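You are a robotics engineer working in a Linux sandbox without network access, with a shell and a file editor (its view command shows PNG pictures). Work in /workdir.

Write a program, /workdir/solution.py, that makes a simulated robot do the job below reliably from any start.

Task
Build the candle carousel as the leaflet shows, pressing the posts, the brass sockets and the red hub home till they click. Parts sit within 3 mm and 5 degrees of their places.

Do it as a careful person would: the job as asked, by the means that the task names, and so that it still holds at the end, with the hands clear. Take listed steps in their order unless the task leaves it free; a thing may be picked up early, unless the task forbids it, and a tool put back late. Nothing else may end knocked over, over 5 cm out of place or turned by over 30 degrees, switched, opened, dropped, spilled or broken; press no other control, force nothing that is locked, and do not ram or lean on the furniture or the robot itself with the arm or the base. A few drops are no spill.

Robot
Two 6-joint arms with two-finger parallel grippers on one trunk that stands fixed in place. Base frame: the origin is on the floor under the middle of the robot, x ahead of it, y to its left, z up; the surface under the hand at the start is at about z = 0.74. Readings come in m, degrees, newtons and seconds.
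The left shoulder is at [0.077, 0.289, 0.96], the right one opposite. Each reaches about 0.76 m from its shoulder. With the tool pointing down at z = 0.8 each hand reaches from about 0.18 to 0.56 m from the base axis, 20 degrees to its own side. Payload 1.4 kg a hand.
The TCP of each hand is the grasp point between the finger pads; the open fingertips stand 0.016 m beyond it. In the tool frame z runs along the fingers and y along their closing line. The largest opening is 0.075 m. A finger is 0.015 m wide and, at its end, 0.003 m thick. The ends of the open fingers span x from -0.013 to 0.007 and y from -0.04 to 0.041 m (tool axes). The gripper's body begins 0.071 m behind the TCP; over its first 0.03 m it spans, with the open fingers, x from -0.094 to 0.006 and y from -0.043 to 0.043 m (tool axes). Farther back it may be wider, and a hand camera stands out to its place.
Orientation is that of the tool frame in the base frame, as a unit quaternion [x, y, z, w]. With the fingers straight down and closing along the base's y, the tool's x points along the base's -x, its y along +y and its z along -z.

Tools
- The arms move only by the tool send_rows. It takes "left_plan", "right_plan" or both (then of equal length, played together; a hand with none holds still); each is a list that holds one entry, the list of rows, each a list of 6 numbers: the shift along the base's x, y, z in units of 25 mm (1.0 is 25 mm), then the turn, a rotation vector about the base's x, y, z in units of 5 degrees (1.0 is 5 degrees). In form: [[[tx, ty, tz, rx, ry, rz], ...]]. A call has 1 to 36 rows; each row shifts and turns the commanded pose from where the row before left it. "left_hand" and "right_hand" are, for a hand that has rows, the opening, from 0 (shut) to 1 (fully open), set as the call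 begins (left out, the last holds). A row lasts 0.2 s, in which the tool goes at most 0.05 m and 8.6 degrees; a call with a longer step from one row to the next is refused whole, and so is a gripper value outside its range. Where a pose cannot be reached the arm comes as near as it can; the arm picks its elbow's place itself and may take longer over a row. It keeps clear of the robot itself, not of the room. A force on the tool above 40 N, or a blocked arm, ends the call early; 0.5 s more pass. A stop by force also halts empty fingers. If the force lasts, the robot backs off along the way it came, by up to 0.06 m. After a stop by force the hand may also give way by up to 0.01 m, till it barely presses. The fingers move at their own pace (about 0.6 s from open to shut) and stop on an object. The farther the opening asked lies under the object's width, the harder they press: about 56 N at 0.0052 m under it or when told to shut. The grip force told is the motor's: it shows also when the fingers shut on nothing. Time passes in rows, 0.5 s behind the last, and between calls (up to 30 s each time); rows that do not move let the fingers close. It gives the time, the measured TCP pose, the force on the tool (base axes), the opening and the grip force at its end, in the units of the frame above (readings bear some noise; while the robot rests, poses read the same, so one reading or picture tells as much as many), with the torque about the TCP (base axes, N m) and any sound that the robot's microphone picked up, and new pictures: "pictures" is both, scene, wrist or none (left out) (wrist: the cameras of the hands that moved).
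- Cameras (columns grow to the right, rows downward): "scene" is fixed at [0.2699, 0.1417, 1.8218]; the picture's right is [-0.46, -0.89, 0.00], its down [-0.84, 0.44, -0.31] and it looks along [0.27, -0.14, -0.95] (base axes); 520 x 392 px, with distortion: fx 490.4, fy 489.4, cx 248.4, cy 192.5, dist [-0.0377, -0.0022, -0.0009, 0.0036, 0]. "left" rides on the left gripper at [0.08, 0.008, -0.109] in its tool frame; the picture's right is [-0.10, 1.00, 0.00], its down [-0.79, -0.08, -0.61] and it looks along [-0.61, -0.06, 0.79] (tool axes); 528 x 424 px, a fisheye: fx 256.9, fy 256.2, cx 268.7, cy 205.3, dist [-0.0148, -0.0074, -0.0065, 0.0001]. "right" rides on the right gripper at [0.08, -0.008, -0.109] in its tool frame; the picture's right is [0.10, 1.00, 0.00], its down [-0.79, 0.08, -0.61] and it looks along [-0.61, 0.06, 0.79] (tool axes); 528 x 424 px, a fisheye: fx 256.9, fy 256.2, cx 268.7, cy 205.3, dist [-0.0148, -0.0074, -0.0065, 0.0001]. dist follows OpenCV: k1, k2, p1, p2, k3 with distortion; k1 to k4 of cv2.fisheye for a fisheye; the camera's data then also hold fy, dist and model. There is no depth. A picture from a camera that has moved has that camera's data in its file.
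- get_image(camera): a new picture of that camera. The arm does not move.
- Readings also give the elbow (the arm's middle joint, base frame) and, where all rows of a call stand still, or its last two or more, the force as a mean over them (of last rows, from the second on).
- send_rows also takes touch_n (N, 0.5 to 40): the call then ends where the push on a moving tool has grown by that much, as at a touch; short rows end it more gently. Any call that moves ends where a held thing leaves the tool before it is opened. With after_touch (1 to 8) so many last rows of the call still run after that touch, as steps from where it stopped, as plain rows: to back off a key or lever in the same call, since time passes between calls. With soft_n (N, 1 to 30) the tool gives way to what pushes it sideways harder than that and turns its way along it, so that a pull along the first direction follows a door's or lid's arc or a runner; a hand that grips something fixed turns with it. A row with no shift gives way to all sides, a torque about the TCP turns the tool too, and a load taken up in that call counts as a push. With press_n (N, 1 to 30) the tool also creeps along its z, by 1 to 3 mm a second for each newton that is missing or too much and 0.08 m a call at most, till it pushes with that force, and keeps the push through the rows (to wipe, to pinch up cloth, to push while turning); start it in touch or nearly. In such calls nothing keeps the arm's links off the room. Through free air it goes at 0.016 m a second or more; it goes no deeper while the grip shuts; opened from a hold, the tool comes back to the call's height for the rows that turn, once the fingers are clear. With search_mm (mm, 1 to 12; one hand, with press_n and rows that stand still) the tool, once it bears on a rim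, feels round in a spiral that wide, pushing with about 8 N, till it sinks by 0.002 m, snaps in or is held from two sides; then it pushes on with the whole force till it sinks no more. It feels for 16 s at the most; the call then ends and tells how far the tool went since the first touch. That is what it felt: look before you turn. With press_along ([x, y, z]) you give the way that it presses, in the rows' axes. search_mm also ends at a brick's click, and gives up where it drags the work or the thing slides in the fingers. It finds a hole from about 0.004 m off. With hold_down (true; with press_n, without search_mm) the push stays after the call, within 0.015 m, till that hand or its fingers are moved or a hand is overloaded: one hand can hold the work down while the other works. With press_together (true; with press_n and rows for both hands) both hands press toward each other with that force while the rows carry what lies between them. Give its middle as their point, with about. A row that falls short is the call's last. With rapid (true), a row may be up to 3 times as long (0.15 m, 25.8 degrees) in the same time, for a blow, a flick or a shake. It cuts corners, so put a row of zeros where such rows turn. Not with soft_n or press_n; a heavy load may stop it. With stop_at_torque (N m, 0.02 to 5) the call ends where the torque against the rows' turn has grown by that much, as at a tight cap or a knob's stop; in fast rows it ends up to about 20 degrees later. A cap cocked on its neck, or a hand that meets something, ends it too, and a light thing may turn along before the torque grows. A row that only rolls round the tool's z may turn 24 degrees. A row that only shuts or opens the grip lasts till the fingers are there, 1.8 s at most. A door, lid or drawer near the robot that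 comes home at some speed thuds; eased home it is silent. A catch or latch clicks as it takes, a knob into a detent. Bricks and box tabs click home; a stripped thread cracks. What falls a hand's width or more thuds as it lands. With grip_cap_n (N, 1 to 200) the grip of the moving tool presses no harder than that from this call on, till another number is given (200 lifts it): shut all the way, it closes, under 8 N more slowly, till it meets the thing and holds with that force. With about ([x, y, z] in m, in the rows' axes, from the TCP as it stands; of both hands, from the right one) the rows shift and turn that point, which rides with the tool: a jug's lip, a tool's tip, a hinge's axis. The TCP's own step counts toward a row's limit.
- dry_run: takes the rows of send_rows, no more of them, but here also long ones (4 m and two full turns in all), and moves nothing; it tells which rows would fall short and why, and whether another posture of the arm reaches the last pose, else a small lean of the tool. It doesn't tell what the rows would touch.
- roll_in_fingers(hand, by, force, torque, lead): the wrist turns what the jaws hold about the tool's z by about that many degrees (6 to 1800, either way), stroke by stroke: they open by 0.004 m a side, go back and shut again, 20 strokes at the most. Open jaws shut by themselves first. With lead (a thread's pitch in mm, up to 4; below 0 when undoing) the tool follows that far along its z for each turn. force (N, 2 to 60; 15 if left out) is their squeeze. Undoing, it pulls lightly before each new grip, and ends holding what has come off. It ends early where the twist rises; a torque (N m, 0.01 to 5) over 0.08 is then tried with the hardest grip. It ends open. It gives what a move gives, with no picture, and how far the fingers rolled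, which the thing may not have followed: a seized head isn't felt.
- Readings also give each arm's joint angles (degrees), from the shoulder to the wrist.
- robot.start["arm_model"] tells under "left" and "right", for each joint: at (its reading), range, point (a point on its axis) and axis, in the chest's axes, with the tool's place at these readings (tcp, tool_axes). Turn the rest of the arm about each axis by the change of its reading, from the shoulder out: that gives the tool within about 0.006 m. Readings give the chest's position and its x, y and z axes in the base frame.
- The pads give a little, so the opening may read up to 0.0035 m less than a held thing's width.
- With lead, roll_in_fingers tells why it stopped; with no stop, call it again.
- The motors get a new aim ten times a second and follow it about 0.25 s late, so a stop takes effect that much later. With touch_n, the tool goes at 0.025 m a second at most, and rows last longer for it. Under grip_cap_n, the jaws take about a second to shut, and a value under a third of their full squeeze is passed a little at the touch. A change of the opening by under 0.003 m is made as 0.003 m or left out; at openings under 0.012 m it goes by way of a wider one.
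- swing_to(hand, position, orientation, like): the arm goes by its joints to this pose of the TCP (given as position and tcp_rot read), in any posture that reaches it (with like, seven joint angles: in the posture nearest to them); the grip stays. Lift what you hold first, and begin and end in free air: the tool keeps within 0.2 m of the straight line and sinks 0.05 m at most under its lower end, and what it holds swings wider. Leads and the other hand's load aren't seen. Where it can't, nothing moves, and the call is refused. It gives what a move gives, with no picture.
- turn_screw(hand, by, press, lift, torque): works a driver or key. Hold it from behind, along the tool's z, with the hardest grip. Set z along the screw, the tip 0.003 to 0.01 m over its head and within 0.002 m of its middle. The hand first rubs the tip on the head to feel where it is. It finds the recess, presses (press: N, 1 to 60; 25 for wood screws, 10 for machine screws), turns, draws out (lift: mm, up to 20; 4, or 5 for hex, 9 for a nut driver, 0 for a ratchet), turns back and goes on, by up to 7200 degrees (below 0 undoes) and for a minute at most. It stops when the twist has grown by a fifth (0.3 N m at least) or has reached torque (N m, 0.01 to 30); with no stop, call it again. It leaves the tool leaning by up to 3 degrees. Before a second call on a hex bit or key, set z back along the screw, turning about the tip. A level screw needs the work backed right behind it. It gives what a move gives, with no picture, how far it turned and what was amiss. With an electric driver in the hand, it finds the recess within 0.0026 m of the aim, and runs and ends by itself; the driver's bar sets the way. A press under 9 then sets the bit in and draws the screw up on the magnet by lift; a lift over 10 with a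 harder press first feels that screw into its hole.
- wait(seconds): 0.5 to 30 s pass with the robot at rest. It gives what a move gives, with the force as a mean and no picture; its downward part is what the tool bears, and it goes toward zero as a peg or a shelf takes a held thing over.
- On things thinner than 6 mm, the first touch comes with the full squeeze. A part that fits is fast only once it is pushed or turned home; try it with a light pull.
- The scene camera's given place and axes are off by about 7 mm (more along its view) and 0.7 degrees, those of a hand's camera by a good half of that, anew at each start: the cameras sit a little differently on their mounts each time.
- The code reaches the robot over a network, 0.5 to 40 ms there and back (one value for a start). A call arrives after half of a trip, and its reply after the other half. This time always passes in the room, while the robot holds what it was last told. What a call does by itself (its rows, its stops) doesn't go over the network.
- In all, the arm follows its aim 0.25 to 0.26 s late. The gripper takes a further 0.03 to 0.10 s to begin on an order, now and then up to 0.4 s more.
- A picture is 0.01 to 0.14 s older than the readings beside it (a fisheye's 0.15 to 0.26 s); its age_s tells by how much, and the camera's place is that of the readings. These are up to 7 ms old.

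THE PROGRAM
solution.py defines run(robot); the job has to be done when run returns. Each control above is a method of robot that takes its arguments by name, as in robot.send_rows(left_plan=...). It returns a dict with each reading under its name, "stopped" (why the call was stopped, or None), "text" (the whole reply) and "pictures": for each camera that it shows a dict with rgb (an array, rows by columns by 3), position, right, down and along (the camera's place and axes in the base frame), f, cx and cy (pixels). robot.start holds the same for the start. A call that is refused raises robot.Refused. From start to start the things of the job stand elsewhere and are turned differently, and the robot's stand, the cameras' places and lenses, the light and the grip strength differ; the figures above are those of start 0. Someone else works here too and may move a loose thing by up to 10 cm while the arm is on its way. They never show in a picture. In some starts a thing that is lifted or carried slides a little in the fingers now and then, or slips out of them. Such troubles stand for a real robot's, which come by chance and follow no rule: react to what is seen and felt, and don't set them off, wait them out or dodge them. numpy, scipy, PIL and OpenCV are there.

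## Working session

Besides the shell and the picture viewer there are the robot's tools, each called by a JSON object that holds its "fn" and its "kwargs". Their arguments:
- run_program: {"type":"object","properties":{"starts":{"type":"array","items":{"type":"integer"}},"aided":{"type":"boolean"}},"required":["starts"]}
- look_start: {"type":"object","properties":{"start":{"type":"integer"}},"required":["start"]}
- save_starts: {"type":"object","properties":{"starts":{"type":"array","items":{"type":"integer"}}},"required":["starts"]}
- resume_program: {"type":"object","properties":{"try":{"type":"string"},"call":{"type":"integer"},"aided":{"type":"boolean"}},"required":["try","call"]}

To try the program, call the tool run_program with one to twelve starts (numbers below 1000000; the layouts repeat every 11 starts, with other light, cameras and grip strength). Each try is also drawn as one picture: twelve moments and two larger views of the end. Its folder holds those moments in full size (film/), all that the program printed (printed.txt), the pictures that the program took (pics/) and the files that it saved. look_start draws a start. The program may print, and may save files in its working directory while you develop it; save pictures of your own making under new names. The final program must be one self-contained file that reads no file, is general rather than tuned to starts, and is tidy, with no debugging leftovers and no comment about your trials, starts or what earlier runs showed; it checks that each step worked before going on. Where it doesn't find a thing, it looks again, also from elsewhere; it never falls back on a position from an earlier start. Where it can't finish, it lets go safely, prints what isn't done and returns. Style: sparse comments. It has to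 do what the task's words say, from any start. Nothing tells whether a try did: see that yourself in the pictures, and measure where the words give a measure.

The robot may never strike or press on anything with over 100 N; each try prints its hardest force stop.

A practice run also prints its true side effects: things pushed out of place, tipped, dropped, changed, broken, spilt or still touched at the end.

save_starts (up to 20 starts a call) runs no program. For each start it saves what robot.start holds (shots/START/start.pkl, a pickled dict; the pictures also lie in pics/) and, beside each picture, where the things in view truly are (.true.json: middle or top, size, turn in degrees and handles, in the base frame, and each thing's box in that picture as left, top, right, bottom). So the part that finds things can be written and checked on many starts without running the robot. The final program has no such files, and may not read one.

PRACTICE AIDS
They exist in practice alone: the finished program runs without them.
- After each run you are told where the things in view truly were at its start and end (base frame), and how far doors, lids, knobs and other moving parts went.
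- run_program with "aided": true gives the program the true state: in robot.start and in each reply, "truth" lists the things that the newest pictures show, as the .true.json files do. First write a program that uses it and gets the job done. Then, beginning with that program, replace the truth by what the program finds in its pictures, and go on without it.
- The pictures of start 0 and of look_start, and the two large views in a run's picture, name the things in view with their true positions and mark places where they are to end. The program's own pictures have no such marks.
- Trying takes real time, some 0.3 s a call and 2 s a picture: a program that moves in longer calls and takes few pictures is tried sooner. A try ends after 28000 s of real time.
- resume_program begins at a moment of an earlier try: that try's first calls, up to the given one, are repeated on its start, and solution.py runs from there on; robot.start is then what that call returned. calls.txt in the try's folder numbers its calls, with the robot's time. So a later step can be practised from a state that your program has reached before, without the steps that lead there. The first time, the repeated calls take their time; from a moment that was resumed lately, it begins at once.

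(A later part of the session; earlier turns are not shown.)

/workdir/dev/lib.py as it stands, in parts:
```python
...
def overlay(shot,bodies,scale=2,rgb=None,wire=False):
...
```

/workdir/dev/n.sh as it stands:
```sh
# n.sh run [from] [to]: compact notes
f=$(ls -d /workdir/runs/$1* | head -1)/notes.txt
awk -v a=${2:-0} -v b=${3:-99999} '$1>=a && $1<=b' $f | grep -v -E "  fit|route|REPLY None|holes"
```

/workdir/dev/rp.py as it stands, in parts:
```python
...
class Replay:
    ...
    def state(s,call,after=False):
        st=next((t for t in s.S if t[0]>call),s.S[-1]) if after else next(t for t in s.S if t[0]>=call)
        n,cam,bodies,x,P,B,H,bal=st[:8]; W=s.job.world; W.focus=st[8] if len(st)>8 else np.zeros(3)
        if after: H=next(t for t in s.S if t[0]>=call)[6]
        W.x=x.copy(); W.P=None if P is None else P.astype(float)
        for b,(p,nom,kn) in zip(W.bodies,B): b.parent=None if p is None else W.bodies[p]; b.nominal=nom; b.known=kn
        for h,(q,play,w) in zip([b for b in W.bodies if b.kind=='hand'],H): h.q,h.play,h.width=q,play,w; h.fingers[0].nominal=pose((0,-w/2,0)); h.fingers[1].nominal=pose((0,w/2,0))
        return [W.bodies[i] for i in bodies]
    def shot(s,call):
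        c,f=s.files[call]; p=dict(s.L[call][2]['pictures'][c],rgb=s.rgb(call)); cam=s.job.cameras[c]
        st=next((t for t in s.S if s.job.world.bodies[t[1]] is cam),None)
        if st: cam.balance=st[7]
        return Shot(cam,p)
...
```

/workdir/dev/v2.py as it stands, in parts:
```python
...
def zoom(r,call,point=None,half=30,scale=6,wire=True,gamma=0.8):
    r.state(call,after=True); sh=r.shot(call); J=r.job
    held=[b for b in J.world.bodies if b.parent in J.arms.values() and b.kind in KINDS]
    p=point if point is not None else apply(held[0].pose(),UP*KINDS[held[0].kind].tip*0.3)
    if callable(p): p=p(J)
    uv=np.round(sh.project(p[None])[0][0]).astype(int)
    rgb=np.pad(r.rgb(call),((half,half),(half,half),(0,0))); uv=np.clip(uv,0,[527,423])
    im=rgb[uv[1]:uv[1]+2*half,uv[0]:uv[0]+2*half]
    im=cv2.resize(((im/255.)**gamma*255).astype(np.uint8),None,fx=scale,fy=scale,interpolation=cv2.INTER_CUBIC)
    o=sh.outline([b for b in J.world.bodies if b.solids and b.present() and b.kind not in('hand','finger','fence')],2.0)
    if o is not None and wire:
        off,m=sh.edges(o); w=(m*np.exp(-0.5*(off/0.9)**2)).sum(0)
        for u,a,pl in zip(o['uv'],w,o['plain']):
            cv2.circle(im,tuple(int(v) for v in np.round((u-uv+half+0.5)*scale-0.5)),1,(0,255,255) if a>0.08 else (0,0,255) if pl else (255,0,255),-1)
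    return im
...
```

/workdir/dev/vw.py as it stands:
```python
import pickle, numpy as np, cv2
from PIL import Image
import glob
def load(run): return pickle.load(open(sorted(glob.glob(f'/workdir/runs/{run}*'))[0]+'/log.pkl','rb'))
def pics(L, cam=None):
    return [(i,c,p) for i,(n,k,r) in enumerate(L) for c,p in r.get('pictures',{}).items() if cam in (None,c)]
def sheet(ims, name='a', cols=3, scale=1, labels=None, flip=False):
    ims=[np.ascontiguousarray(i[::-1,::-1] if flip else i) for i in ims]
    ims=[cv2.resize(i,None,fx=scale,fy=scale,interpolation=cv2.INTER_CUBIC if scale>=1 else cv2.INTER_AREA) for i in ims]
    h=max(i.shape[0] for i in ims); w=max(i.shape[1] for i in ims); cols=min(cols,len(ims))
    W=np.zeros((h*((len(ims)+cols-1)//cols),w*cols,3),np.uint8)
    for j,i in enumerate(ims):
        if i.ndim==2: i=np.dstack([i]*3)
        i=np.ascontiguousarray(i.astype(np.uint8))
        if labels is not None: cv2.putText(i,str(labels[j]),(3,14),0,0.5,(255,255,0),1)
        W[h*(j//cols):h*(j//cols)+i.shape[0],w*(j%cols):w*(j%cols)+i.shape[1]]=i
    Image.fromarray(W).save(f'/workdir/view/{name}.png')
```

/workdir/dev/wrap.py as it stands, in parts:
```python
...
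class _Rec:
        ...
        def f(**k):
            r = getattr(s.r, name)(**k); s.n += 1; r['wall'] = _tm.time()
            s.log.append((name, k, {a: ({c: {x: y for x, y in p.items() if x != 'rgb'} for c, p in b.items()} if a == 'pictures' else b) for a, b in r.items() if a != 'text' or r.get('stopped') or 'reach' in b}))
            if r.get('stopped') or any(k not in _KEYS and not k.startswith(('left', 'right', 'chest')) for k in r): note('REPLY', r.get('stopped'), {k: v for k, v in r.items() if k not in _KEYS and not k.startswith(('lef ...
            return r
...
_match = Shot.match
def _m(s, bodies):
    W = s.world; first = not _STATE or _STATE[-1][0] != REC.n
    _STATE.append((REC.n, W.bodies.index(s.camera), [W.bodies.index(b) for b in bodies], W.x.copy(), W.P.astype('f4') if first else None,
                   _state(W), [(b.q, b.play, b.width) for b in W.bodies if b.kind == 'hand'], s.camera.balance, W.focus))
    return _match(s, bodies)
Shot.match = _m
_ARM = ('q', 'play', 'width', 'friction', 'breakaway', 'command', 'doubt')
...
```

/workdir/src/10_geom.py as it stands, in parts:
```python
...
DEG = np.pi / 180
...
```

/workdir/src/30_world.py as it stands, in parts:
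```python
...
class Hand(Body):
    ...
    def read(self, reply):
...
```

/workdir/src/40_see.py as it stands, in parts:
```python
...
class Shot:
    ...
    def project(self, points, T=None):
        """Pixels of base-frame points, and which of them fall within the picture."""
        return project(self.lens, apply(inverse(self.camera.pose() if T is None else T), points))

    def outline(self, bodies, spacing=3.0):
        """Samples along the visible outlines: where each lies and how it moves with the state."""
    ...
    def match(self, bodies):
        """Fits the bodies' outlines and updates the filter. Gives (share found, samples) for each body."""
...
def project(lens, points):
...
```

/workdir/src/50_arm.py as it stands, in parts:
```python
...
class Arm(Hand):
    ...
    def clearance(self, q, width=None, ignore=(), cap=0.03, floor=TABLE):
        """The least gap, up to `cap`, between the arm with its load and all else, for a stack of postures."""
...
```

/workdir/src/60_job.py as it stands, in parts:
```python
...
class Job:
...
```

```bash
cd /workdir/dev; grep -h STEP ../runs/017_start*/notes.txt | tr '\n' ';'; echo; sh n.sh 017_start0 0 450 | grep -v -E "plan|width|aim|STEP|find|in hand|grip miss" | cut -c1-110 | sed 's/ -0.0\b/ 0/g'
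```

```text
14 STEP 0 post cpu 10 wall 38;45 STEP 1 post cpu 15 wall 95;87 STEP 2 turntable cpu 19 wall 153;132 STEP 3 tree cpu 25 wall 217;162 STEP 4 tree cpu 31 wall 247;232 STEP 5 tree cpu 41 wall 293;299 STEP 6 bar cpu 50 wall 342;349 STEP 7 socket cpu 56 wall 382;14 STEP 0 post cpu 10 wall 37;47 STEP 1 post cpu 14 wall 92;88 STEP 2 turntable cpu 19 wall 156;125 STEP 3 tree cpu 25 wall 210;168 STEP 4 tree cpu 33 wall 254;233 STEP 5 tree cpu 42 wall 301;14 STEP 0 post cpu 9 wall 33;60 STEP 1 post cpu 14 wall 107;107 STEP 2 turntable cpu 20 wall 176;146 STEP 3 tree cpu 27 wall 229;181 STEP 4 tree cpu 33 wall 259;241 STEP 5 tree cpu 40 wall 298;297 STEP 6 bar cpu 46 wall 342;352 STEP 7 socket cpu 51 wall 383;418 STEP 8 socket cpu 61 wall 450;14 STEP 0 post cpu 10 wall 38;88 STEP 1 post cpu 18 wall 153;126 STEP 2 turntable cpu 22 wall 206;171 STEP 3 tree cpu 33 wall 253;205 STEP 4 tree cpu 39 wall 280;257 STEP 5 tree cpu 46 wall 317;314 STEP 6 bar cpu 51 wall 359;377 STEP 7 socket cpu 57 wall 404;
28 watch 2.84 78 952
35 hover [-1.9 -0.9 -6.8 0.0 0.3 -0.2] 0.605
36 aligned [-0.29 0.29 0.70 0.37 -0.24 -0.17] -6.38
37 dip [0.2 0.5 2.1 0.4 -0.4 -0.2]
38 wiggle [-0.4 0.7 11.2 0.5 -0.7 -0.2]
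39 down [-0.9 0.1 -2.1 -0.1 -0.1 0]
40 push 19 [490.2 20.9 844.9] True
40 seated [-0.67 0.27 -0.50 -0.04 -0.12 -0.03] [-0.08 -0.70 0.55 -0.81 0.14 -0.00]
45 placed post [0.45 0.31 -0.54 -0.53 0.49 -0.00] 0.71 [491.7 24.9 762.7]
68 watch 2.37 51 1316
76 hover [-2.9 -1.9 -7.4 -0.1 0.5 -0.1] 0.728
78 aligned [0.32 0.13 0.70 0.29 -0.42 -0.02] -6.61
79 dip [0.14 -0.01 -0.08 0.28 -0.41 -0.03]
80 wiggle [1.5 0.9 8.7 0.6 -1.1 0.0]
81 down [1.3 0.2 -2.2 0.2 -0.5 -0.1]
82 push 19 [489.8 -131.7 843.4] True
82 seated [1.05 0.54 -1.23 0.29 -0.47 -0.00] [-2.6 -0.5 1.8 -0.3 1.7 0.0]
87 placed post [0.26 0.01 -1.01 -0.09 0.57 0.00] 0.863 [492.2 -130.6 762.0]
110 watch 2.58 68 1672
119 hover [-4.2 2.5 -9.1 0.3 0.4 0] 2.24
122 hover [-2.8 1.2 -9.0 0.1 0.1 -0.1] 0.896
123 aligned [-0.06 0.34 0.70 -0.38 -0.66 0.04] -8.26
124 dip [0.4 0.1 2.5 -0.5 -0.8 0.1]
125 wiggle [0.4 0.6 11.6 -0.7 -1.1 0.1]
126 down [-0.19 1.09 -1.25 0.18 0.09 0.08]
127 seated [0.05 1.17 -0.62 0.18 -0.01 0.12] [0.29 -1.04 -0.23 -0.33 -0.03 -0.27]
132 placed turntable [0.17 -0.32 0.58 0.15 0.12 0.19] 0.663 [491.5 -52.0 766.6]
132 present [147.4 27.4 -92.6]
145 watch 2.44 67 57
154 hover [-2.4 -1.3 -6.2 -0.4 0.8 -0.2] 0.673
155 aligned [-0.21 -0.22 0.70 0.04 0.12 -0.35] -5.43
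156 dip [0.6 0.4 3.1 0.3 -0.1 -0.4]
157 down [-0.43 -0.99 0.06 -0.09 0.02 -0.16]
157 seated [-0.43 -0.99 0.06 -0.09 0.02 -0.16] [1.24 0.06 -0.02 -0.41 0.28 0.11]
162 placed tree [-0.3 0.0 0.7 -0.5 1.9 0.0] 0.817 [459.9 -31.9 777.1]
162 present [149.3 -90.7]
162 spin 149 104 6.86 3.4
174 spun [0.0 0.1 0.2 -0.1 -0.1 -10.5]
174 present [62.3 -177.7]
174 spin 62.3 17.3 6.8 3.39
183 spun [-0.0 0.1 0.1 0.0 -0.1 -8.5]
183 present [60.5 -179.5]
183 spin 60.5 16.8 6.78 3.17
192 spun [0.0 0.1 0.0 0.0 0.0 -7.4]
192 present [57.7 177.7]
212 watch 2.67 97 624
220 hover [0.1 -2.8 -7.1 -0.2 -0.2 -0.6] 2.52
225 hover [-3.0 -2.1 -9.3 -0.5 0.6 -0.1] 0.323
225 aligned [-0.30 -0.08 0.70 0.21 -0.23 -0.09] -8.56
226 dip [0.6 0.6 3.2 0.4 -0.5 -0.1]
227 down [-0.31 -0.16 0.90 -0.09 0.15 -0.06]
227 seated [-0.31 -0.16 0.90 -0.09 0.15 -0.06] [-1.18 0.86 0.30 -1.32 -0.36 0.05]
232 placed tree [-0.17 -0.10 0.40 1.00 1.20 -0.00] 0.763 [473.8 -21.1 775.9]
232 present [177.5]
232 spin 177 137 6.77 2.32
245 spun [0.1 0.1 0.1 0.0 -0.1 -9.7]
245 present [57.9]
245 spin 57.9 17.6 6.76 2.3
254 spun [0.3 0 0.1 0 0.0 -11.3]
254 present [58.0]
254 spin 58 17.7 6.76 2.34
264 spun [0.1 -0.1 0.0 -0.1 0.0 -7.9]
264 present [55.1]
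280 watch 2.78 96 1005
288 hover [-3.0 0.3 -5.7 -0.2 0.8 0.0] 2.08
290 hover [-1.6 -2.1 -6.1 -0.4 0.5 -0.6] 0.754
291 aligned [-0.48 -0.12 0.70 0.19 0.01 -0.37] -5.37
292 dip [-0.0 0.1 2.2 0.3 -0.1 -0.4]
293 wiggle [1.9 1.7 8.6 0.8 -0.7 -0.3]
294 down [0.09 1.03 0.93 0.39 -0.12 -0.07]
294 seated [0.09 1.03 0.93 0.39 -0.12 -0.07] [-1.16 0.26 -0.31 1.24 0.60 0.04]
299 placed tree [0.0 -0.3 0.4 0.0 1.8 0.0] 0.814 [472.8 -21.5 776.1]
314 watch 2.88 116 562
322 hover [0.0 2.0 -6.1 0.6 -0.5 -0.3] 2.16
328 hover [-0.2 -0.1 -6.5 0 -0.7 -0.2] 0.503
328 aligned [0.05 0.04 0.70 0.28 -1.43 -0.24] -5.84
329 dip [0.2 0.3 1.1 0.3 -1.5 -0.2]
330 wiggle [2.7 5.5 19.6 2.3 -3.4 0]
333 hover [-0.7 1.6 0.6 0.4 -0.6 0] 1.8
336 hover [-1.7 0.9 -4.9 0.1 0.1 -0.2] 1.64
339 hover [-0.7 0.2 -4.7 -0.2 -0.3 -0.1] 0.583
341 aligned [-0.27 0.36 0.70 -0.14 -0.88 -0.11] -4.19
342 dip [-0.49 0.24 -0.51 -0.20 -0.77 -0.11]
343 wiggle [-0.6 0.5 10.0 0.2 -1.5 -0.1]
344 down [-0.27 0.08 0.39 -0.29 -0.17 0.12]
344 seated [-0.27 0.08 0.39 -0.29 -0.17 0.12] [-0.16 0.28 -0.20 0.05 0.68 0.07]
349 placed bar [0.47 -0.22 -0.03 0.09 0.81 0.04] 0.889 [492.3 -52.1 889.3]
370 watch 1.88 26 1088
375 shifted base 0.548 0.737
378 hover [1.3 2.5 -5.5 0.6 -0.5 0.0] 4.44
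383 hover [-3.0 -2.7 -9.0 -0.7 0.7 -0.4] 1.77
388 hover [-1.8 -0.5 -6.4 0.0 0.1 -0.3] 0.39
388 aligned [0.34 0.12 0.70 0.20 -0.55 -0.26] -5.69
389 dip [0.49 0.59 0.35 0.20 -0.58 -0.22]
390 wiggle [-0.1 1.3 2.5 0.2 -0.5 -0.1]
394 hover [-3.4 -0.1 -2.9 0.0 0.1 0.3] 2.44
399 hover [0.1 -0.8 -3.0 0.0 -0.6 0.1] 1.23
404 hover [-1.4 -0.2 -3.0 0.3 -0.1 0.2] 0.44
404 aligned [-0.40 0.09 0.70 0.39 -0.40 0.16] -2.26
405 dip [-0.37 0.35 0.08 0.41 -0.46 0.19]
406 wiggle [-1.3 0.5 2.3 0.2 -0.6 0.2]
410 hover [-0.43 0.15 -0.76 0.22 -0.28 0.03] 0.586
413 hover [0.0 0.3 -2.0 0.2 -0.3 0.0] 0.86
416 aligned [-0.45 0.47 0.70 0.26 -0.48 0.08] -0.681
417 dip [-0.36 0.50 0.15 0.26 -0.51 0.08]
418 wiggle [-0.6 0.1 1.8 0.1 -0.5 0.1]
422 hover [-3.2 -0.4 -3.8 -0.1 0.7 0.0] 1.47
430 hover [-0.1 -1.4 -4.5 -0.2 0.0 -0.3] 2.03
435 hover [-2.0 -1.3 -6.0 -0.1 0.4 -0.2] 0.626
438 aligned [-0.77 -0.39 0.70 0.09 -0.03 -0.17] -5.79
439 dip [-0.92 -0.07 -0.57 0.07 0.03 -0.13]
440 wiggle [-0.65 0.26 1.21 0.14 -0.22 -0.09]
444 hover [-0.6 -0.2 -4.9 0.4 -0.5 0.3] 0.326
444 aligned [1.07 0.30 0.70 0.54 -1.03 0.27] -4.18
445 dip [0.1 0.1 -1.7 0.5 -0.9 0.3]
446 wiggle [-0.3 0.1 1.8 0.5 -0.8 0.3]
450 hover [-1.7 -1.3 -7.2 -0.2 0 -0.4] 2.22
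```

```bash
cd /workdir/dev; export OMP_NUM_THREADS=1; awk '$1>=349 && $1<=412' ../runs/017_start0/notes.txt | grep -E "fit|plan|aim|width|grip|hand" | cut -c1-150; python3 v2.py 017_start0 370,375,377,378,383,387,388,393 36
```

```text
349   fit left base:0.90/26 turn:0.89/46 bar:0.88/139 post:0.83/33 post:0.85/16 tree:0.16/12 tree:0.82/5 s1.9
349   fit left base:0.89/26 turn:0.89/46 bar:0.89/139 post:0.83/34 post:0.87/16 tree:0.79/5 s1.8
349 plan socket 5 7.72 4.74
354   fit right tray:0.89/106 cand:0.92/31 cand:0.91/31 cand:0.87/38 sock:0.76/43 sock:0.73/41 sock:0.77/34 s2.0
356   fit right tray:0.88/99 cand:0.92/16 cand:0.89/31 cand:0.86/40 sock:0.76/48 sock:0.79/47 sock:0.79/42 s1.8
360   fit right tray:0.85/86 cand:0.93/0 cand:0.88/24 cand:0.82/23 sock:0.77/47 sock:0.83/44 sock:0.72/40 s2.1
366 grip miss [0.23 -0.02 -0.93 0.59 0.06 0.19]
368 width 0.0192 56.2
370   fit right sock:0.84/41 s1.0
370 in hand [0.45 -0.23 -0.46 0.04 1.12 0.00] 0.841
370 aim [6.2]
375   fit right base:0.83/67 turn:0.55/254 bar:0.75/28 post:0.84/58 post:0.81/49 tree:0.73/85 tree:0.69/84 tree:0.05/38 s7.9
375   fit right base:0.83/67 turn:0.55/254 bar:0.75/28 post:0.84/58 post:0.81/49 tree:0.74/85 tree:0.66/84 s7.8
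375   fit right base:0.85/65 turn:0.57/249 bar:0.77/28 post:0.83/57 post:0.82/51 tree:0.89/84 tree:0.87/85 tree:0.76/32 s3.7
375   fit right sock:0.85/41 s1.9
377   fit right base:0.86/61 turn:0.54/253 bar:0.86/21 post:0.81/35 post:0.84/36 tree:0.88/83 tree:0.84/88 tree:0.73/31 s3.9
377   fit right sock:0.74/61 s1.1
378   fit left base:0.82/117 turn:0.67/100 bar:0.89/14 post:0.85/21 post:0.82/78 tree:0.18/13 tree:0.68/20 tree:0.81/32 s2.4
378   fit left base:0.82/117 turn:0.67/99 bar:0.88/14 post:0.85/21 post:0.81/78 tree:0.68/20 tree:0.81/32 s2.4
378   fit left sock:0.68/27 s0.3
378   fit left sock:0.74/26 s0.6
383   fit right base:0.83/61 turn:0.58/271 bar:0.88/18 post:0.78/28 post:0.80/40 tree:0.90/80 tree:0.86/87 tree:0.61/32 s4.5
383   fit right sock:0.78/58 s0.5
387   fit right base:0.87/62 turn:0.56/268 bar:0.89/19 post:0.80/30 post:0.83/36 tree:0.88/80 tree:0.86/87 tree:0.73/28 s3.8
387   fit right sock:0.76/64 s0.7
388   fit left base:0.82/119 turn:0.68/98 bar:0.89/15 post:0.81/21 post:0.82/80 tree:0.20/13 tree:0.67/20 tree:0.79/32 s1.1
388   fit left base:0.82/119 turn:0.68/98 bar:0.89/15 post:0.81/21 post:0.82/80 tree:0.68/20 tree:0.79/32 s1.1
388   fit left sock:0.69/28 s0.3
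393   fit right base:0.89/56 turn:0.61/252 bar:0.88/18 post:0.81/29 post:0.81/36 tree:0.88/80 tree:0.86/88 tree:0.73/28 s2.3
393   fit right sock:0.74/72 s0.4
394   fit left base:0.80/116 turn:0.69/98 bar:0.82/16 post:0.80/20 post:0.81/79 tree:0.32/13 tree:0.67/19 tree:0.79/31 s1.9
394   fit left base:0.79/116 turn:0.69/98 bar:0.83/17 post:0.80/20 post:0.82/78 tree:0.70/19 tree:0.80/31 s1.9
394   fit left sock:0.62/33 s1.0
394   fit left sock:0.65/31 s0.3
399   fit right base:0.90/52 turn:0.55/248 bar:0.85/19 post:0.82/31 post:0.87/37 tree:0.88/85 tree:0.87/88 tree:0.74/29 s3.3
399   fit right sock:0.74/80 s1.2
403   fit right base:0.87/54 turn:0.58/250 bar:0.85/19 post:0.78/31 post:0.82/36 tree:0.88/85 tree:0.85/88 tree:0.70/30 s1.3
403   fit right sock:0.73/78 s0.4
404   fit left base:0.83/119 turn:0.67/99 bar:0.83/18 post:0.84/20 post:0.85/79 tree:0.31/13 tree:0.67/20 tree:0.81/32 s1.2
404   fit left base:0.83/119 turn:0.67/98 bar:0.82/18 post:0.84/20 post:0.85/79 tree:0.67/20 tree:0.81/33 s1.2
404   fit left sock:0.67/36 s0.5
404   fit left sock:0.71/34 s0.4
409   fit right base:0.84/53 turn:0.55/239 bar:0.85/20 post:0.80/31 post:0.85/35 tree:0.88/82 tree:0.88/89 tree:0.69/31 s1.2
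409   fit right sock:0.72/88 s0.7
410   fit left base:0.81/110 turn:0.68/101 bar:0.80/18 post:0.84/18 post:0.81/77 tree:0.26/15 tree:0.69/20 tree:0.81/31 s1.3
410   fit left base:0.81/110 turn:0.68/101 bar:0.80/18 post:0.83/18 post:0.81/77 tree:0.70/20 tree:0.81/31 s1.3
410   fit left sock:0.67/35 s0.5
410   fit left sock:0.67/38 s0.1
```

View /workdir/view/a.png

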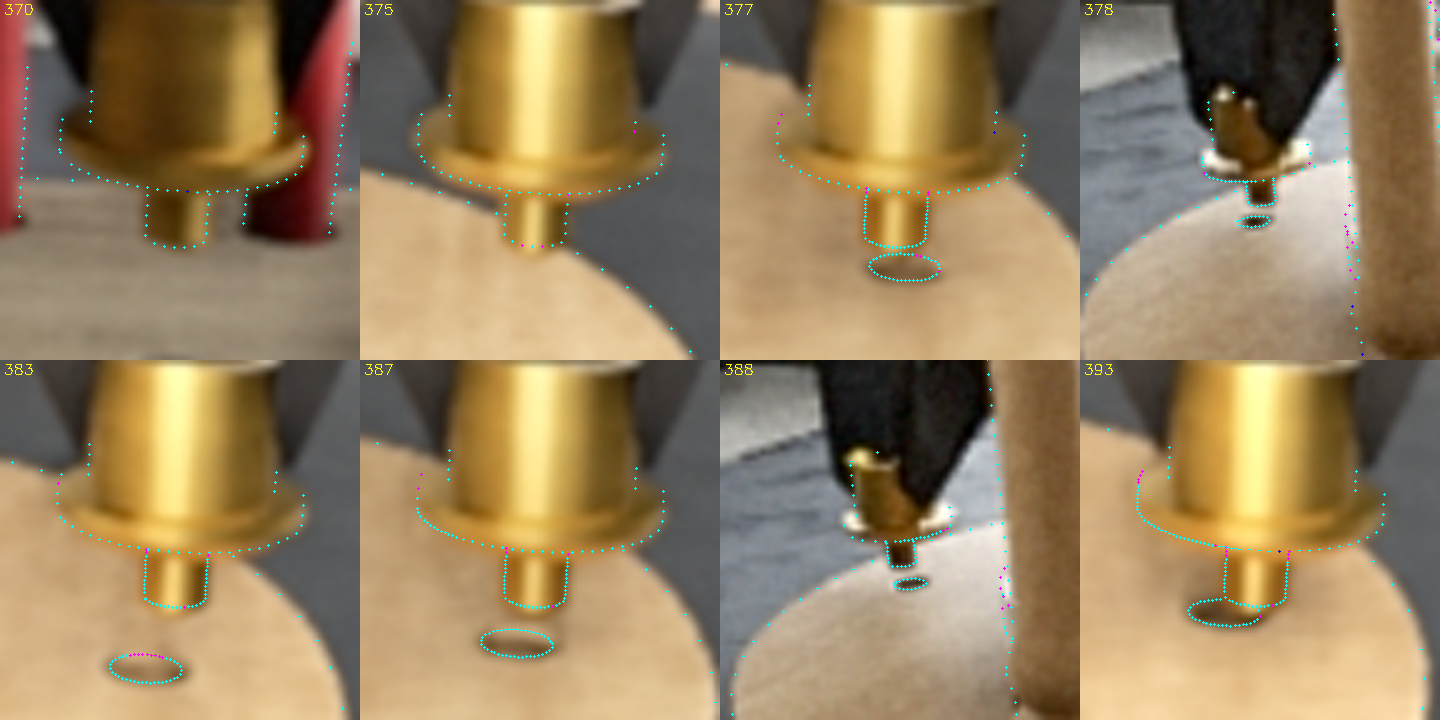

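```bash
cd /workdir/dev; export OMP_NUM_THREADS=1; sh n.sh 017_start2 352 520 | grep -E "aligned|dip|wiggle|down|push|seated|placed|plan|hand" | cut -c1-120; sh n.sh 017_start3 377 400; awk '$1>=418 && $1<=480' ../runs/017_start2/notes.txt | grep fit | awk '{print $1}' | uniq | tr '\n' ' '
```

```text
352 placed bar [0.24 -0.29 0.66 -0.05 -0.32 0.27] 0.847 [532.2 -40.5 891.1]
352 plan socket 8 8.23 4.42
369 in hand [-2.7 1.0 0.2 -0.1 -1.0 0.0] 0.713
381 aligned [0.4 -0.1 0.7 2.0 -1.0 0.3] -4.61
382 dip [0.4 -0.4 0.3 1.9 -0.9 0.2]
383 wiggle [0.5 -0.8 -0.7 1.7 -0.9 0.1]
396 aligned [-0.14 0.33 0.70 0.34 -0.72 -0.03] -4.91
397 dip [-0.08 0.31 -0.23 0.31 -0.59 -0.04]
398 wiggle [-0.79 0.51 0.93 0.31 -0.58 -0.00]
409 aligned [0.14 0.43 0.70 0.08 -0.48 0.06] -0.822
410 dip [0.5 0.5 2.2 0.1 -0.5 0.1]
411 wiggle [-0.1 1.3 3.2 0.1 -0.5 0.1]
412 down [0.1 0.1 -5.1 -0.3 -0.3 -0.1]
413 push 19 [618.9 -43.4 779.8] True
413 seated [-0.11 1.32 0.04 0.05 -0.17 0.11] [-2.0 0.6 -1.2 1.0 3.0 0.5]
418 placed socket [-0.1 -0.1 1.2 -0.6 -3.3 -0.0] 0.819 [619.6 -37.0 760.5]
418 plan socket 9 8.78 7.7
434 in hand [-2.0 0.8 0.4 -0.4 -1.5 -0.0] 0.682
446 aligned [-0.19 0.02 0.70 0.26 -1.08 0.23] -5.73
447 dip [-0.38 -0.40 0.41 0.12 -1.00 0.16]
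448 wiggle [-0.46 -0.74 0.91 0.04 -0.97 0.09]
454 aligned [0.13 0.09 0.70 0.75 -0.46 -0.13] -8.29
455 dip [-0.38 -0.33 0.18 0.51 -0.21 -0.17]
456 wiggle [-0.34 -1.29 1.08 0.30 -0.18 -0.40]
467 aligned [-0.06 0.64 0.70 0.22 -0.15 -0.17] -4.9
468 dip [-0.89 -0.28 0.89 -0.08 0.17 -0.23]
469 wiggle [-0.5 -0.5 2.0 -0.1 0.1 -0.3]
473 aligned [-0.70 -1.10 0.70 0.27 -0.50 -0.25] -5.95
474 dip [-0.75 -1.11 0.62 0.26 -0.49 -0.25]
475 wiggle [-0.3 -1.4 1.6 0.2 -0.6 -0.4]
480 aligned [1.10 0.23 0.70 -0.04 -0.39 -0.49] -6.12
481 dip [0.35 -0.58 0.34 -0.31 -0.10 -0.53]
482 wiggle [0.12 -1.05 1.14 -0.42 -0.04 -0.60]
488 aligned [-1.35 0.95 0.70 0.27 -0.37 -0.11] -6.52
489 dip [-1.41 0.83 0.46 0.25 -0.34 -0.12]
490 wiggle [-0.52 -0.20 1.35 0.12 -0.50 -0.45]
497 aligned [0.18 -1.20 0.70 -0.14 -0.79 -0.45] -5.87
498 dip [0.09 -1.05 0.69 -0.17 -0.76 -0.43]
499 wiggle [-0.49 -0.61 0.89 -0.21 -0.72 -0.36]
504 aligned [0.8 1.6 0.7 0.3 -0.9 0.1] -4.8
505 dip [0.70 1.43 0.32 0.22 -0.81 0.06]
506 wiggle [0.07 1.12 -0.59 0.10 -0.68 0.07]
516 aligned [-1.5 -0.8 0.7 0.1 -0.1 -0.9] -8.11
517 dip [-0.98 -1.14 0.75 0.08 -0.19 -1.02]
518 wiggle [-0.9 -1.1 1.8 0.0 -0.2 -1.0]
377 placed bar [0.33 0.17 0.66 -0.00 -0.60 -0.13] 0.888 [485.8 -50.5 889.6]
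377 STEP 7 socket cpu 57 wall 404
377 plan socket 4 7.8 4.61
388 grip miss [-0.06 -0.32 -0.36 0.05 -0.19 -0.25]
390 width 0.0262 51.2
418 423 425 428 434 439 441 442 445 451 452 459 460 466 472 473 478 479 
```

```bash
cd /workdir/dev; export OMP_NUM_THREADS=1; python3 - <<'E'
from lib import *
L=load('017_start1')
r=L[-1][2]; print([l for l in r['text'].split('\n') if 'reach' in l or 'right_joint' in l or 'right_pos' in l or 'left_pos' in l or 'elbow' in l])
for run in ('017_start0','017_start2','017_start3','017_start1'):
    L=load(run)
    for side in ('left','right'):
        q=np.array([r[side+'_joint angles'] for n,k,r in L if side+'_joint angles' in r]); print(run,side,q.min(0),q.max(0))
E
sh n.sh 017_start1 228; sh n.sh 017_start3 14 88 | grep -E "aligned|dip|wiggle|down|push|seated|placed|plan|hand|hover"
```

```text
['left_position: [0.5009, 0.1265, 0.8218]', 'left_elbow: [0.207, 0.253, 1.187]', 'right_position: [0.477, 0.0114, 0.829]', 'right_joint angles: [50.5, 48.9, 0.0, 84.4, 19.1, 148.9, 56.7]', 'right_elbow: [0.1992, -0.1308, 1.1341]', 'right hand out of reach, approached as far as the arm can: row 1 (row 1: the arm would meet the other arm; short by 0.024 m and 5.0 degrees)']
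017_start0 left [-35.3 -13.5   0.   74.6 -23.5  58.5 -41.6] [ 46.8  45.9   0.  132.5  74.5  96.1  33.3]
017_start0 right [-40.6 -16.3   0.   37.4 -44.1  48.4 -94.4] [ 56.   71.6   0.  147.4  86.1 146.1  67.4]
017_start2 left [-35.  -13.3   0.   44.  -21.5  51.5 -35.3] [ 45.2  47.5   0.  128.5  82.5 125.3  72.3]
017_start2 right [ -38.7  -13.1    0.    25.   -51.1   37.5 -103.7] [ 47.9  68.3   0.  147.8  86.1 143.5  52. ]
017_start3 left [-35.2 -13.2   0.   68.4 -29.   53.9 -39.7] [ 49.   43.2   0.  140.1  73.7 128.7  53.4]
017_start3 right [ -38.6  -13.4    0.    21.5  -49.5   49.2 -101.5] [ 49.2  58.3   0.  147.7  83.5 144.7  53.5]
017_start1 left [-35.1 -13.1   0.   85.7 -11.5  34.8 -76. ] [ 45.5  38.4   0.  137.7  84.4  97.1  39.6]
017_start1 right [-38.3 -13.5   0.   43.8 -50.2  63.4 -55.7] [ 67.1  53.5   0.  148.   79.5 151.8  87.5]
228 seated [-1.48 -0.03 0.35 0.10 -0.05 0.11] [0.5 0.5 0.8 2.3 -1.4 0.1]
233 placed tree [-0.47 -0.16 0.48 -0.12 1.29 0.00] 0.784 [483.9 -3.6 774.8]
233 STEP 5 tree cpu 42 wall 301
233 present [177.3]
233 spin 177 137 6.79 2.18
14 plan post 2 19.4 20.8
28 in hand [-0.50 -0.83 1.07 -0.79 0.47 -0.01] 0.649
37 hover [-5.2 -4.6 -8.9 -0.5 1.2 0.2] 3.74
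42 hover [-3.2 -2.3 -9.2 0.0 0.9 0.3] 0.588
45 aligned [-0.03 -0.02 0.70 0.69 0.05 0.34] -8.32
46 dip [-0.5 -0.5 -1.6 0.5 0.3 0.3]
47 wiggle [-1.1 -1.0 -2.7 0.4 0.4 0.3]
51 hover [-3.4 -2.0 -6.4 0.5 0.8 0.2] 1.63
56 hover [-1.2 0.4 -5.6 1.0 0.4 0.1] 1.77
60 hover [-1.8 -1.3 -5.5 0.7 0.6 -0.1] 0.309
60 aligned [-0.13 -0.01 0.70 1.06 0.13 -0.05] -4.85
61 dip [-0.7 -0.6 -1.7 0.9 0.3 -0.1]
62 wiggle [-1.0 -0.8 -2.1 0.9 0.4 -0.1]
66 hover [3.3 0.8 -2.3 0.9 -0.5 -0.3] 4.14
71 hover [-1.8 1.2 -3.4 1.0 0.5 0.1] 1.39
76 hover [-1.4 -0.3 -3.0 0.8 0.5 0.1] 0.675
79 aligned [-0.15 0.37 0.70 1.07 0.23 0.03] -2.36
80 dip [0.14 -0.08 0.23 1.05 0.26 -0.03]
81 wiggle [1.6 0.6 7.3 1.4 -0.2 -0.1]
82 down [0.8 0.2 -2.7 0.5 0.3 -0.1]
83 push 19 [481.9 24.8 841.6] True
83 seated [0.6 0.2 -1.8 0.5 0.6 -0.0] [-0.14 -1.32 1.00 -0.95 -0.01 -0.04]
88 placed post [0.26 0.35 -0.67 -0.16 0.13 -0.00] 0.858 [485.0 28.5 760.5]
88 plan post 2 20.8 20.8
```

```bash
cd /workdir/dev; export OMP_NUM_THREADS=1; awk '$1>=28 && $1<=80' ../runs/017_start3/notes.txt | grep -E "fit" | cut -c1-100; python3 v2.py 017_start3 28,34,36,37,42,50,51,60,65,66,75,76 30; cat > t11.py <<'E'
from lib import *
for run in sys.argv[1:]:
    L=load(run)
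    class R: start=L[0][2]
    J=Job(R); l,r=J.arms['left'],J.arms['right']; out=[]
    for i,(n,k,p) in enumerate(L):
        if 'left_position' in p:
            l.read(p); r.read(p); out.append((r.clearance(r.q[None],ignore=[J.fence],cap=0.08,floor=0)[0],i))
    print(run,[(round(g*1000),i) for g,i in sorted(out)[:3]],out[-1])
E
python3 t11.py 017_start0 017_start1 017_start2 017_start3 016
```

```text
28   fit right post:0.65/52 s1.2
28   fit right post:0.69/49 s0.5
34   fit right base:0.89/134 s4.7
34   fit right post:0.74/52 s2.0
36   fit right base:0.90/133 s2.7
36   fit right post:0.75/56 s0.6
37   fit left base:0.54/139 s1.5
37   fit left base:0.54/139 s0.9
37   fit left post:0.83/41 s6.9
42   fit right base:0.90/138 s1.4
42   fit right post:0.68/58 s1.2
42   fit right post:0.73/54 s0.7
50   fit right base:0.89/140 s2.4
50   fit right post:0.72/56 s1.4
51   fit left base:0.72/154 s1.1
51   fit left post:0.76/34 s4.5
56   fit right base:0.87/132 s3.1
56   fit right post:0.70/55 s1.2
59   fit right base:0.88/133 s1.2
59   fit right post:0.70/57 s0.9
60   fit left base:0.68/150 s0.9
60   fit left base:0.68/150 s0.7
60   fit left post:0.78/32 s3.3
65   fit right base:0.83/127 s0.7
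65   fit right post:0.72/52 s1.2
66   fit left base:0.61/144 s1.4
66   fit left base:0.61/141 s0.4
66   fit left post:0.80/31 s5.0
71   fit right base:0.86/131 s1.4
71   fit right post:0.68/62 s0.9
75   fit right base:0.87/131 s0.8
75   fit right post:0.69/62 s0.8
76   fit left base:0.70/144 s1.2
76   fit left post:0.80/34 s3.0
017_start0 [(16, 346), (21, 344), (22, 345)] (np.float64(0.08), 509)
017_start1 [(25, 240), (25, 241), (27, 238)] (np.float64(0.02513041062619898), 241)
017_start2 [(22, 104), (27, 103), (27, 102)] (np.float64(0.05181500614150902), 519)
017_start3 [(31, 210), (31, 211), (31, 208)] (np.float64(0.08), 390)
016 [(35, 95), (36, 46), (36, 96)] (np.float64(0.08), 478)Traceback (most recent call last):
  File "/workdir/dev/v2.py", line 19, in <module>
    sheet([zoom(r,c,half=half,scale=180/half) for c in calls],cols=4,flip=True,labels=calls)
           ~~~~^^^^^^^^^^^^^^^^^^^^^^^^^^^^^^
  File "/workdir/dev/v2.py", line 5, in zoom
    p=point if point is not None else apply(held[0].pose(),UP*KINDS[held[0].kind].tip*0.3)
                                            ~~~~^^^
IndexError: list index out of range
```

View /workdir/view/a.png

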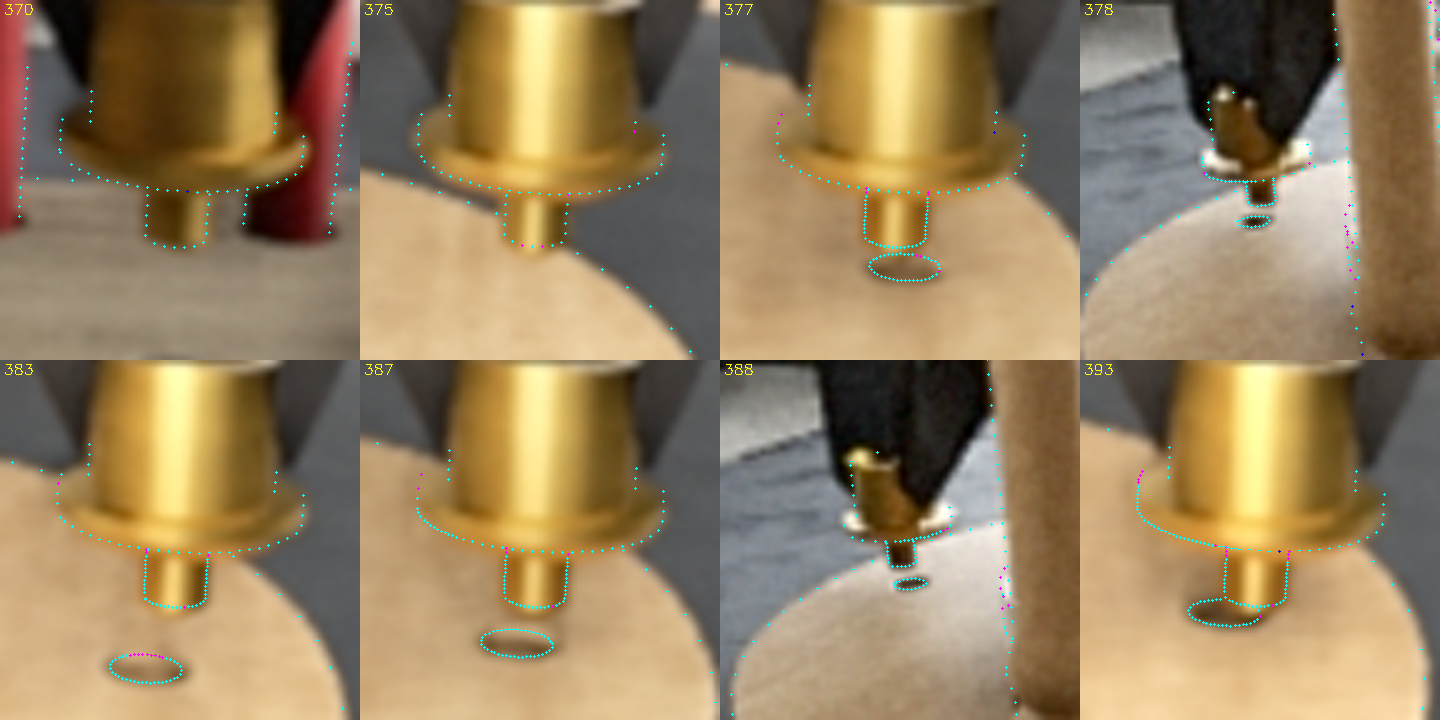

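```bash
cd /workdir/dev; export OMP_NUM_THREADS=1; python3 - <<'E'
s=open('rp.py').read()
s=s.replace("st=next((t for t in s.S if t[0]>call),s.S[-1]) if after else next(t for t in s.S if t[0]>=call)","st=[t for t in s.S if t[0]<=call][-1] if after else next(t for t in s.S if t[0]>=call)")
s=s.replace("W.x=x.copy();","W.x=(st[9] if after and len(st)>9 else x).copy();")
open('rp.py','w').write(s)
s=open('wrap.py').read()
s=s.replace("    return _match(s, bodies)\n","    out = _match(s, bodies); _STATE[-1] += (W.x.copy(),)\n    return out\n")
open('wrap.py','w').write(s)
s=open('v2.py').read()
s=s.replace("    p=point if","    if not held and point is None: point=J.world.focus\n    p=point if")
s=s.replace("    r.state(call,after=True); sh=r.shot(call); J=r.job","    P=next(t for t in r.S if t[0]>=call)[4]; bodies=r.state(call,after=True); sh=r.shot(call); J=r.job\n    if len(r.S[0])<10: J.world.P=P.astype(float); sh.match(bodies)")
open('v2.py','w').write(s)
E
python3 v2.py 017_start3 28,34,36,37,42,50,51,60,65,66,75,76 30
```

```text
(no output)
```

View /workdir/view/a.png

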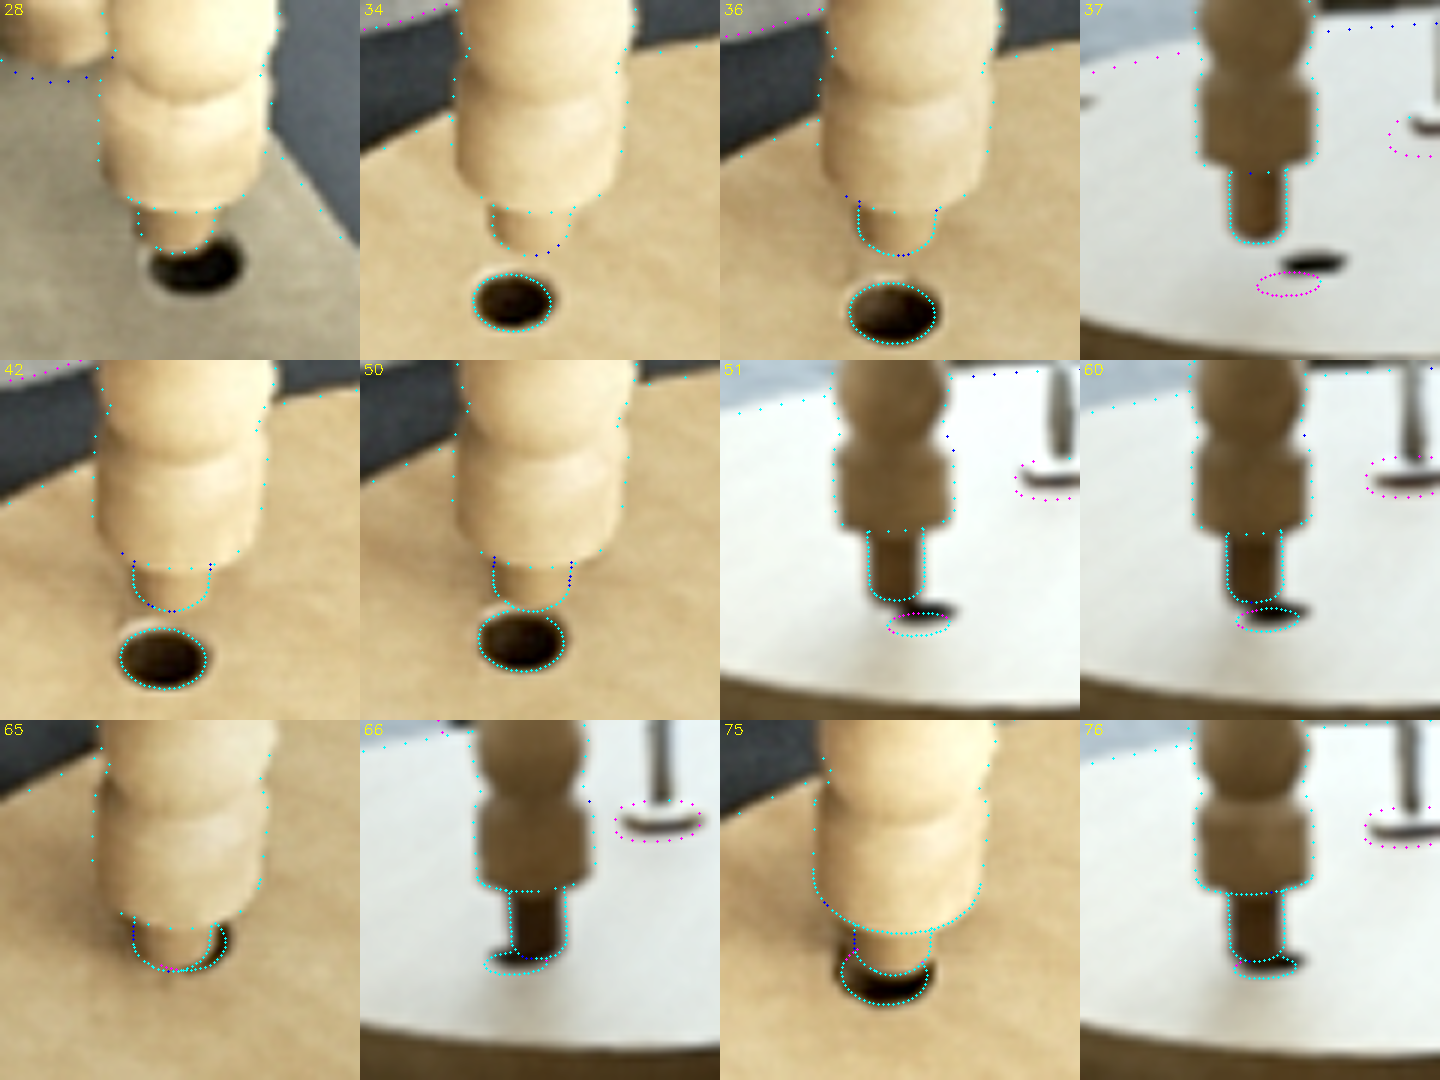

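```bash
cd /workdir/dev; export OMP_NUM_THREADS=1; awk '$1<=14' ../runs/017_start3/notes.txt | grep -E "fit left" | cut -c1-140; cat > t12.py <<'E'
from rp import *
r=Replay(sys.argv[1]); c=int(sys.argv[2]); J=r.job; W=J.world
bodies=r.state(c); sh=r.shot(c); o=sh.outline(bodies); k=o['colour']=='hole'
Jh=o['J'][k][0]; print('prior px sd',np.sqrt(np.diag(Jh@W.P@Jh.T)))
a=overlay(sh,bodies,2); print(sh.match(bodies),sh.surprise); b=overlay(sh,bodies,2)
m=cv2.resize(np.dstack([sh.maps[n] for n in ('wood','hole','brass')])*255,None,fx=2,fy=2)
u=np.round(sh.project(W.focus[None])[0][0]*2).astype(int); f=lambda i:np.pad(i,((200,200),(330,330),(0,0)))[u[1]:u[1]+400,u[0]:u[0]+660]
sheet([f(a),f(b),f(m)],cols=2,flip=True)
for s,h in J.arms.items(): print(s,W.x[h.offsets]/DEG,np.sqrt(np.diag(W.P))[h.offsets]/DEG,W.x[h.sags]/DEG,W.x[h.scatter]/DEG,W.x[h.camera.k]*U,h.q/DEG)
E
python3 t12.py 017_start3 37
```

```text
5   fit left base:0.82/117 s1.8
5   fit left tray:0.61/29 post:0.89/35 post:0.89/31 cand:0.76/7 cand:0.76/8 cand:0.75/11 tree:0.83/9 tree:0.69/8 tree:0.63/8 sock:0.58/10 so
5   fit left bar:0.56/48 s0.5
5   fit left bar:0.55/48 s0.4
5   fit left rack:0.78/68 vane:0.77/50 vane:0.87/50 vane:0.87/53 vane:0.88/52 vane:0.87/52 vane:0.81/50 s1.9
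5   fit left turn:0.77/162 s1.2
5   fit left hub:0.80/47 s0.5
9   fit left base:0.79/96 s1.4
9   fit left tray:0.68/11 post:0.90/2 s0.3
9   fit left rack:0.80/17 vane:0.85/50 vane:0.87/49 vane:0.89/54 vane:0.88/60 vane:0.88/62 vane:0.79/60 s2.0
9   fit left turn:0.78/202 s0.9
9   fit left hub:0.85/90 s0.4
14   fit left base:0.81/140 s3.1
14   fit left tray:0.65/16 sock:0.10/3 s0.4
14   fit left tray:0.61/13 sock:0.04/1 s0.7
14   fit left rack:0.90/18 vane:0.88/64 vane:0.90/60 vane:0.91/40 vane:0.88/28 vane:0.80/14 s1.7
14   fit left turn:0.74/182 s1.2
14   fit left hub:0.90/87 s0.6
14   fit left bar:0.66/53 s0.7
14   fit left bar:0.67/52 s0.4
prior px sd [2.39 1.77]
[(np.float64(0.5367129467944429), np.float64(139.58334012031554))] 1.5251349655463051
left [ 0.44 -0.22 -0.11  0.43  0.08 -0.41] [0.25 0.38 0.4  0.36 0.29 0.42] [ 0.   -0.04 -0.01  0.09  0.05  0.  ] [-0.01  0.01  0.02  0.02  0.02 -0.02] [ 0.04  2.33 -5.86  0.18  0.03  0.02] [ 13.39  20.96 123.52 -10.58  58.99 -26.5 ]
right [-0.31 -0.19  0.01  1.08  0.79  0.98] [0.18 0.37 0.44 0.35 0.22 0.36] [ 0.   -0.03  0.02  0.2  -0.06 -0.  ] [ 0.01 -0.03 -0.03 -0.06  0.12 -0.12] [ 4.22  2.02  1.36 -0.12 -0.47 -0.44] [37.89 42.1  77.69 23.89 89.1  -0.3 ]
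```

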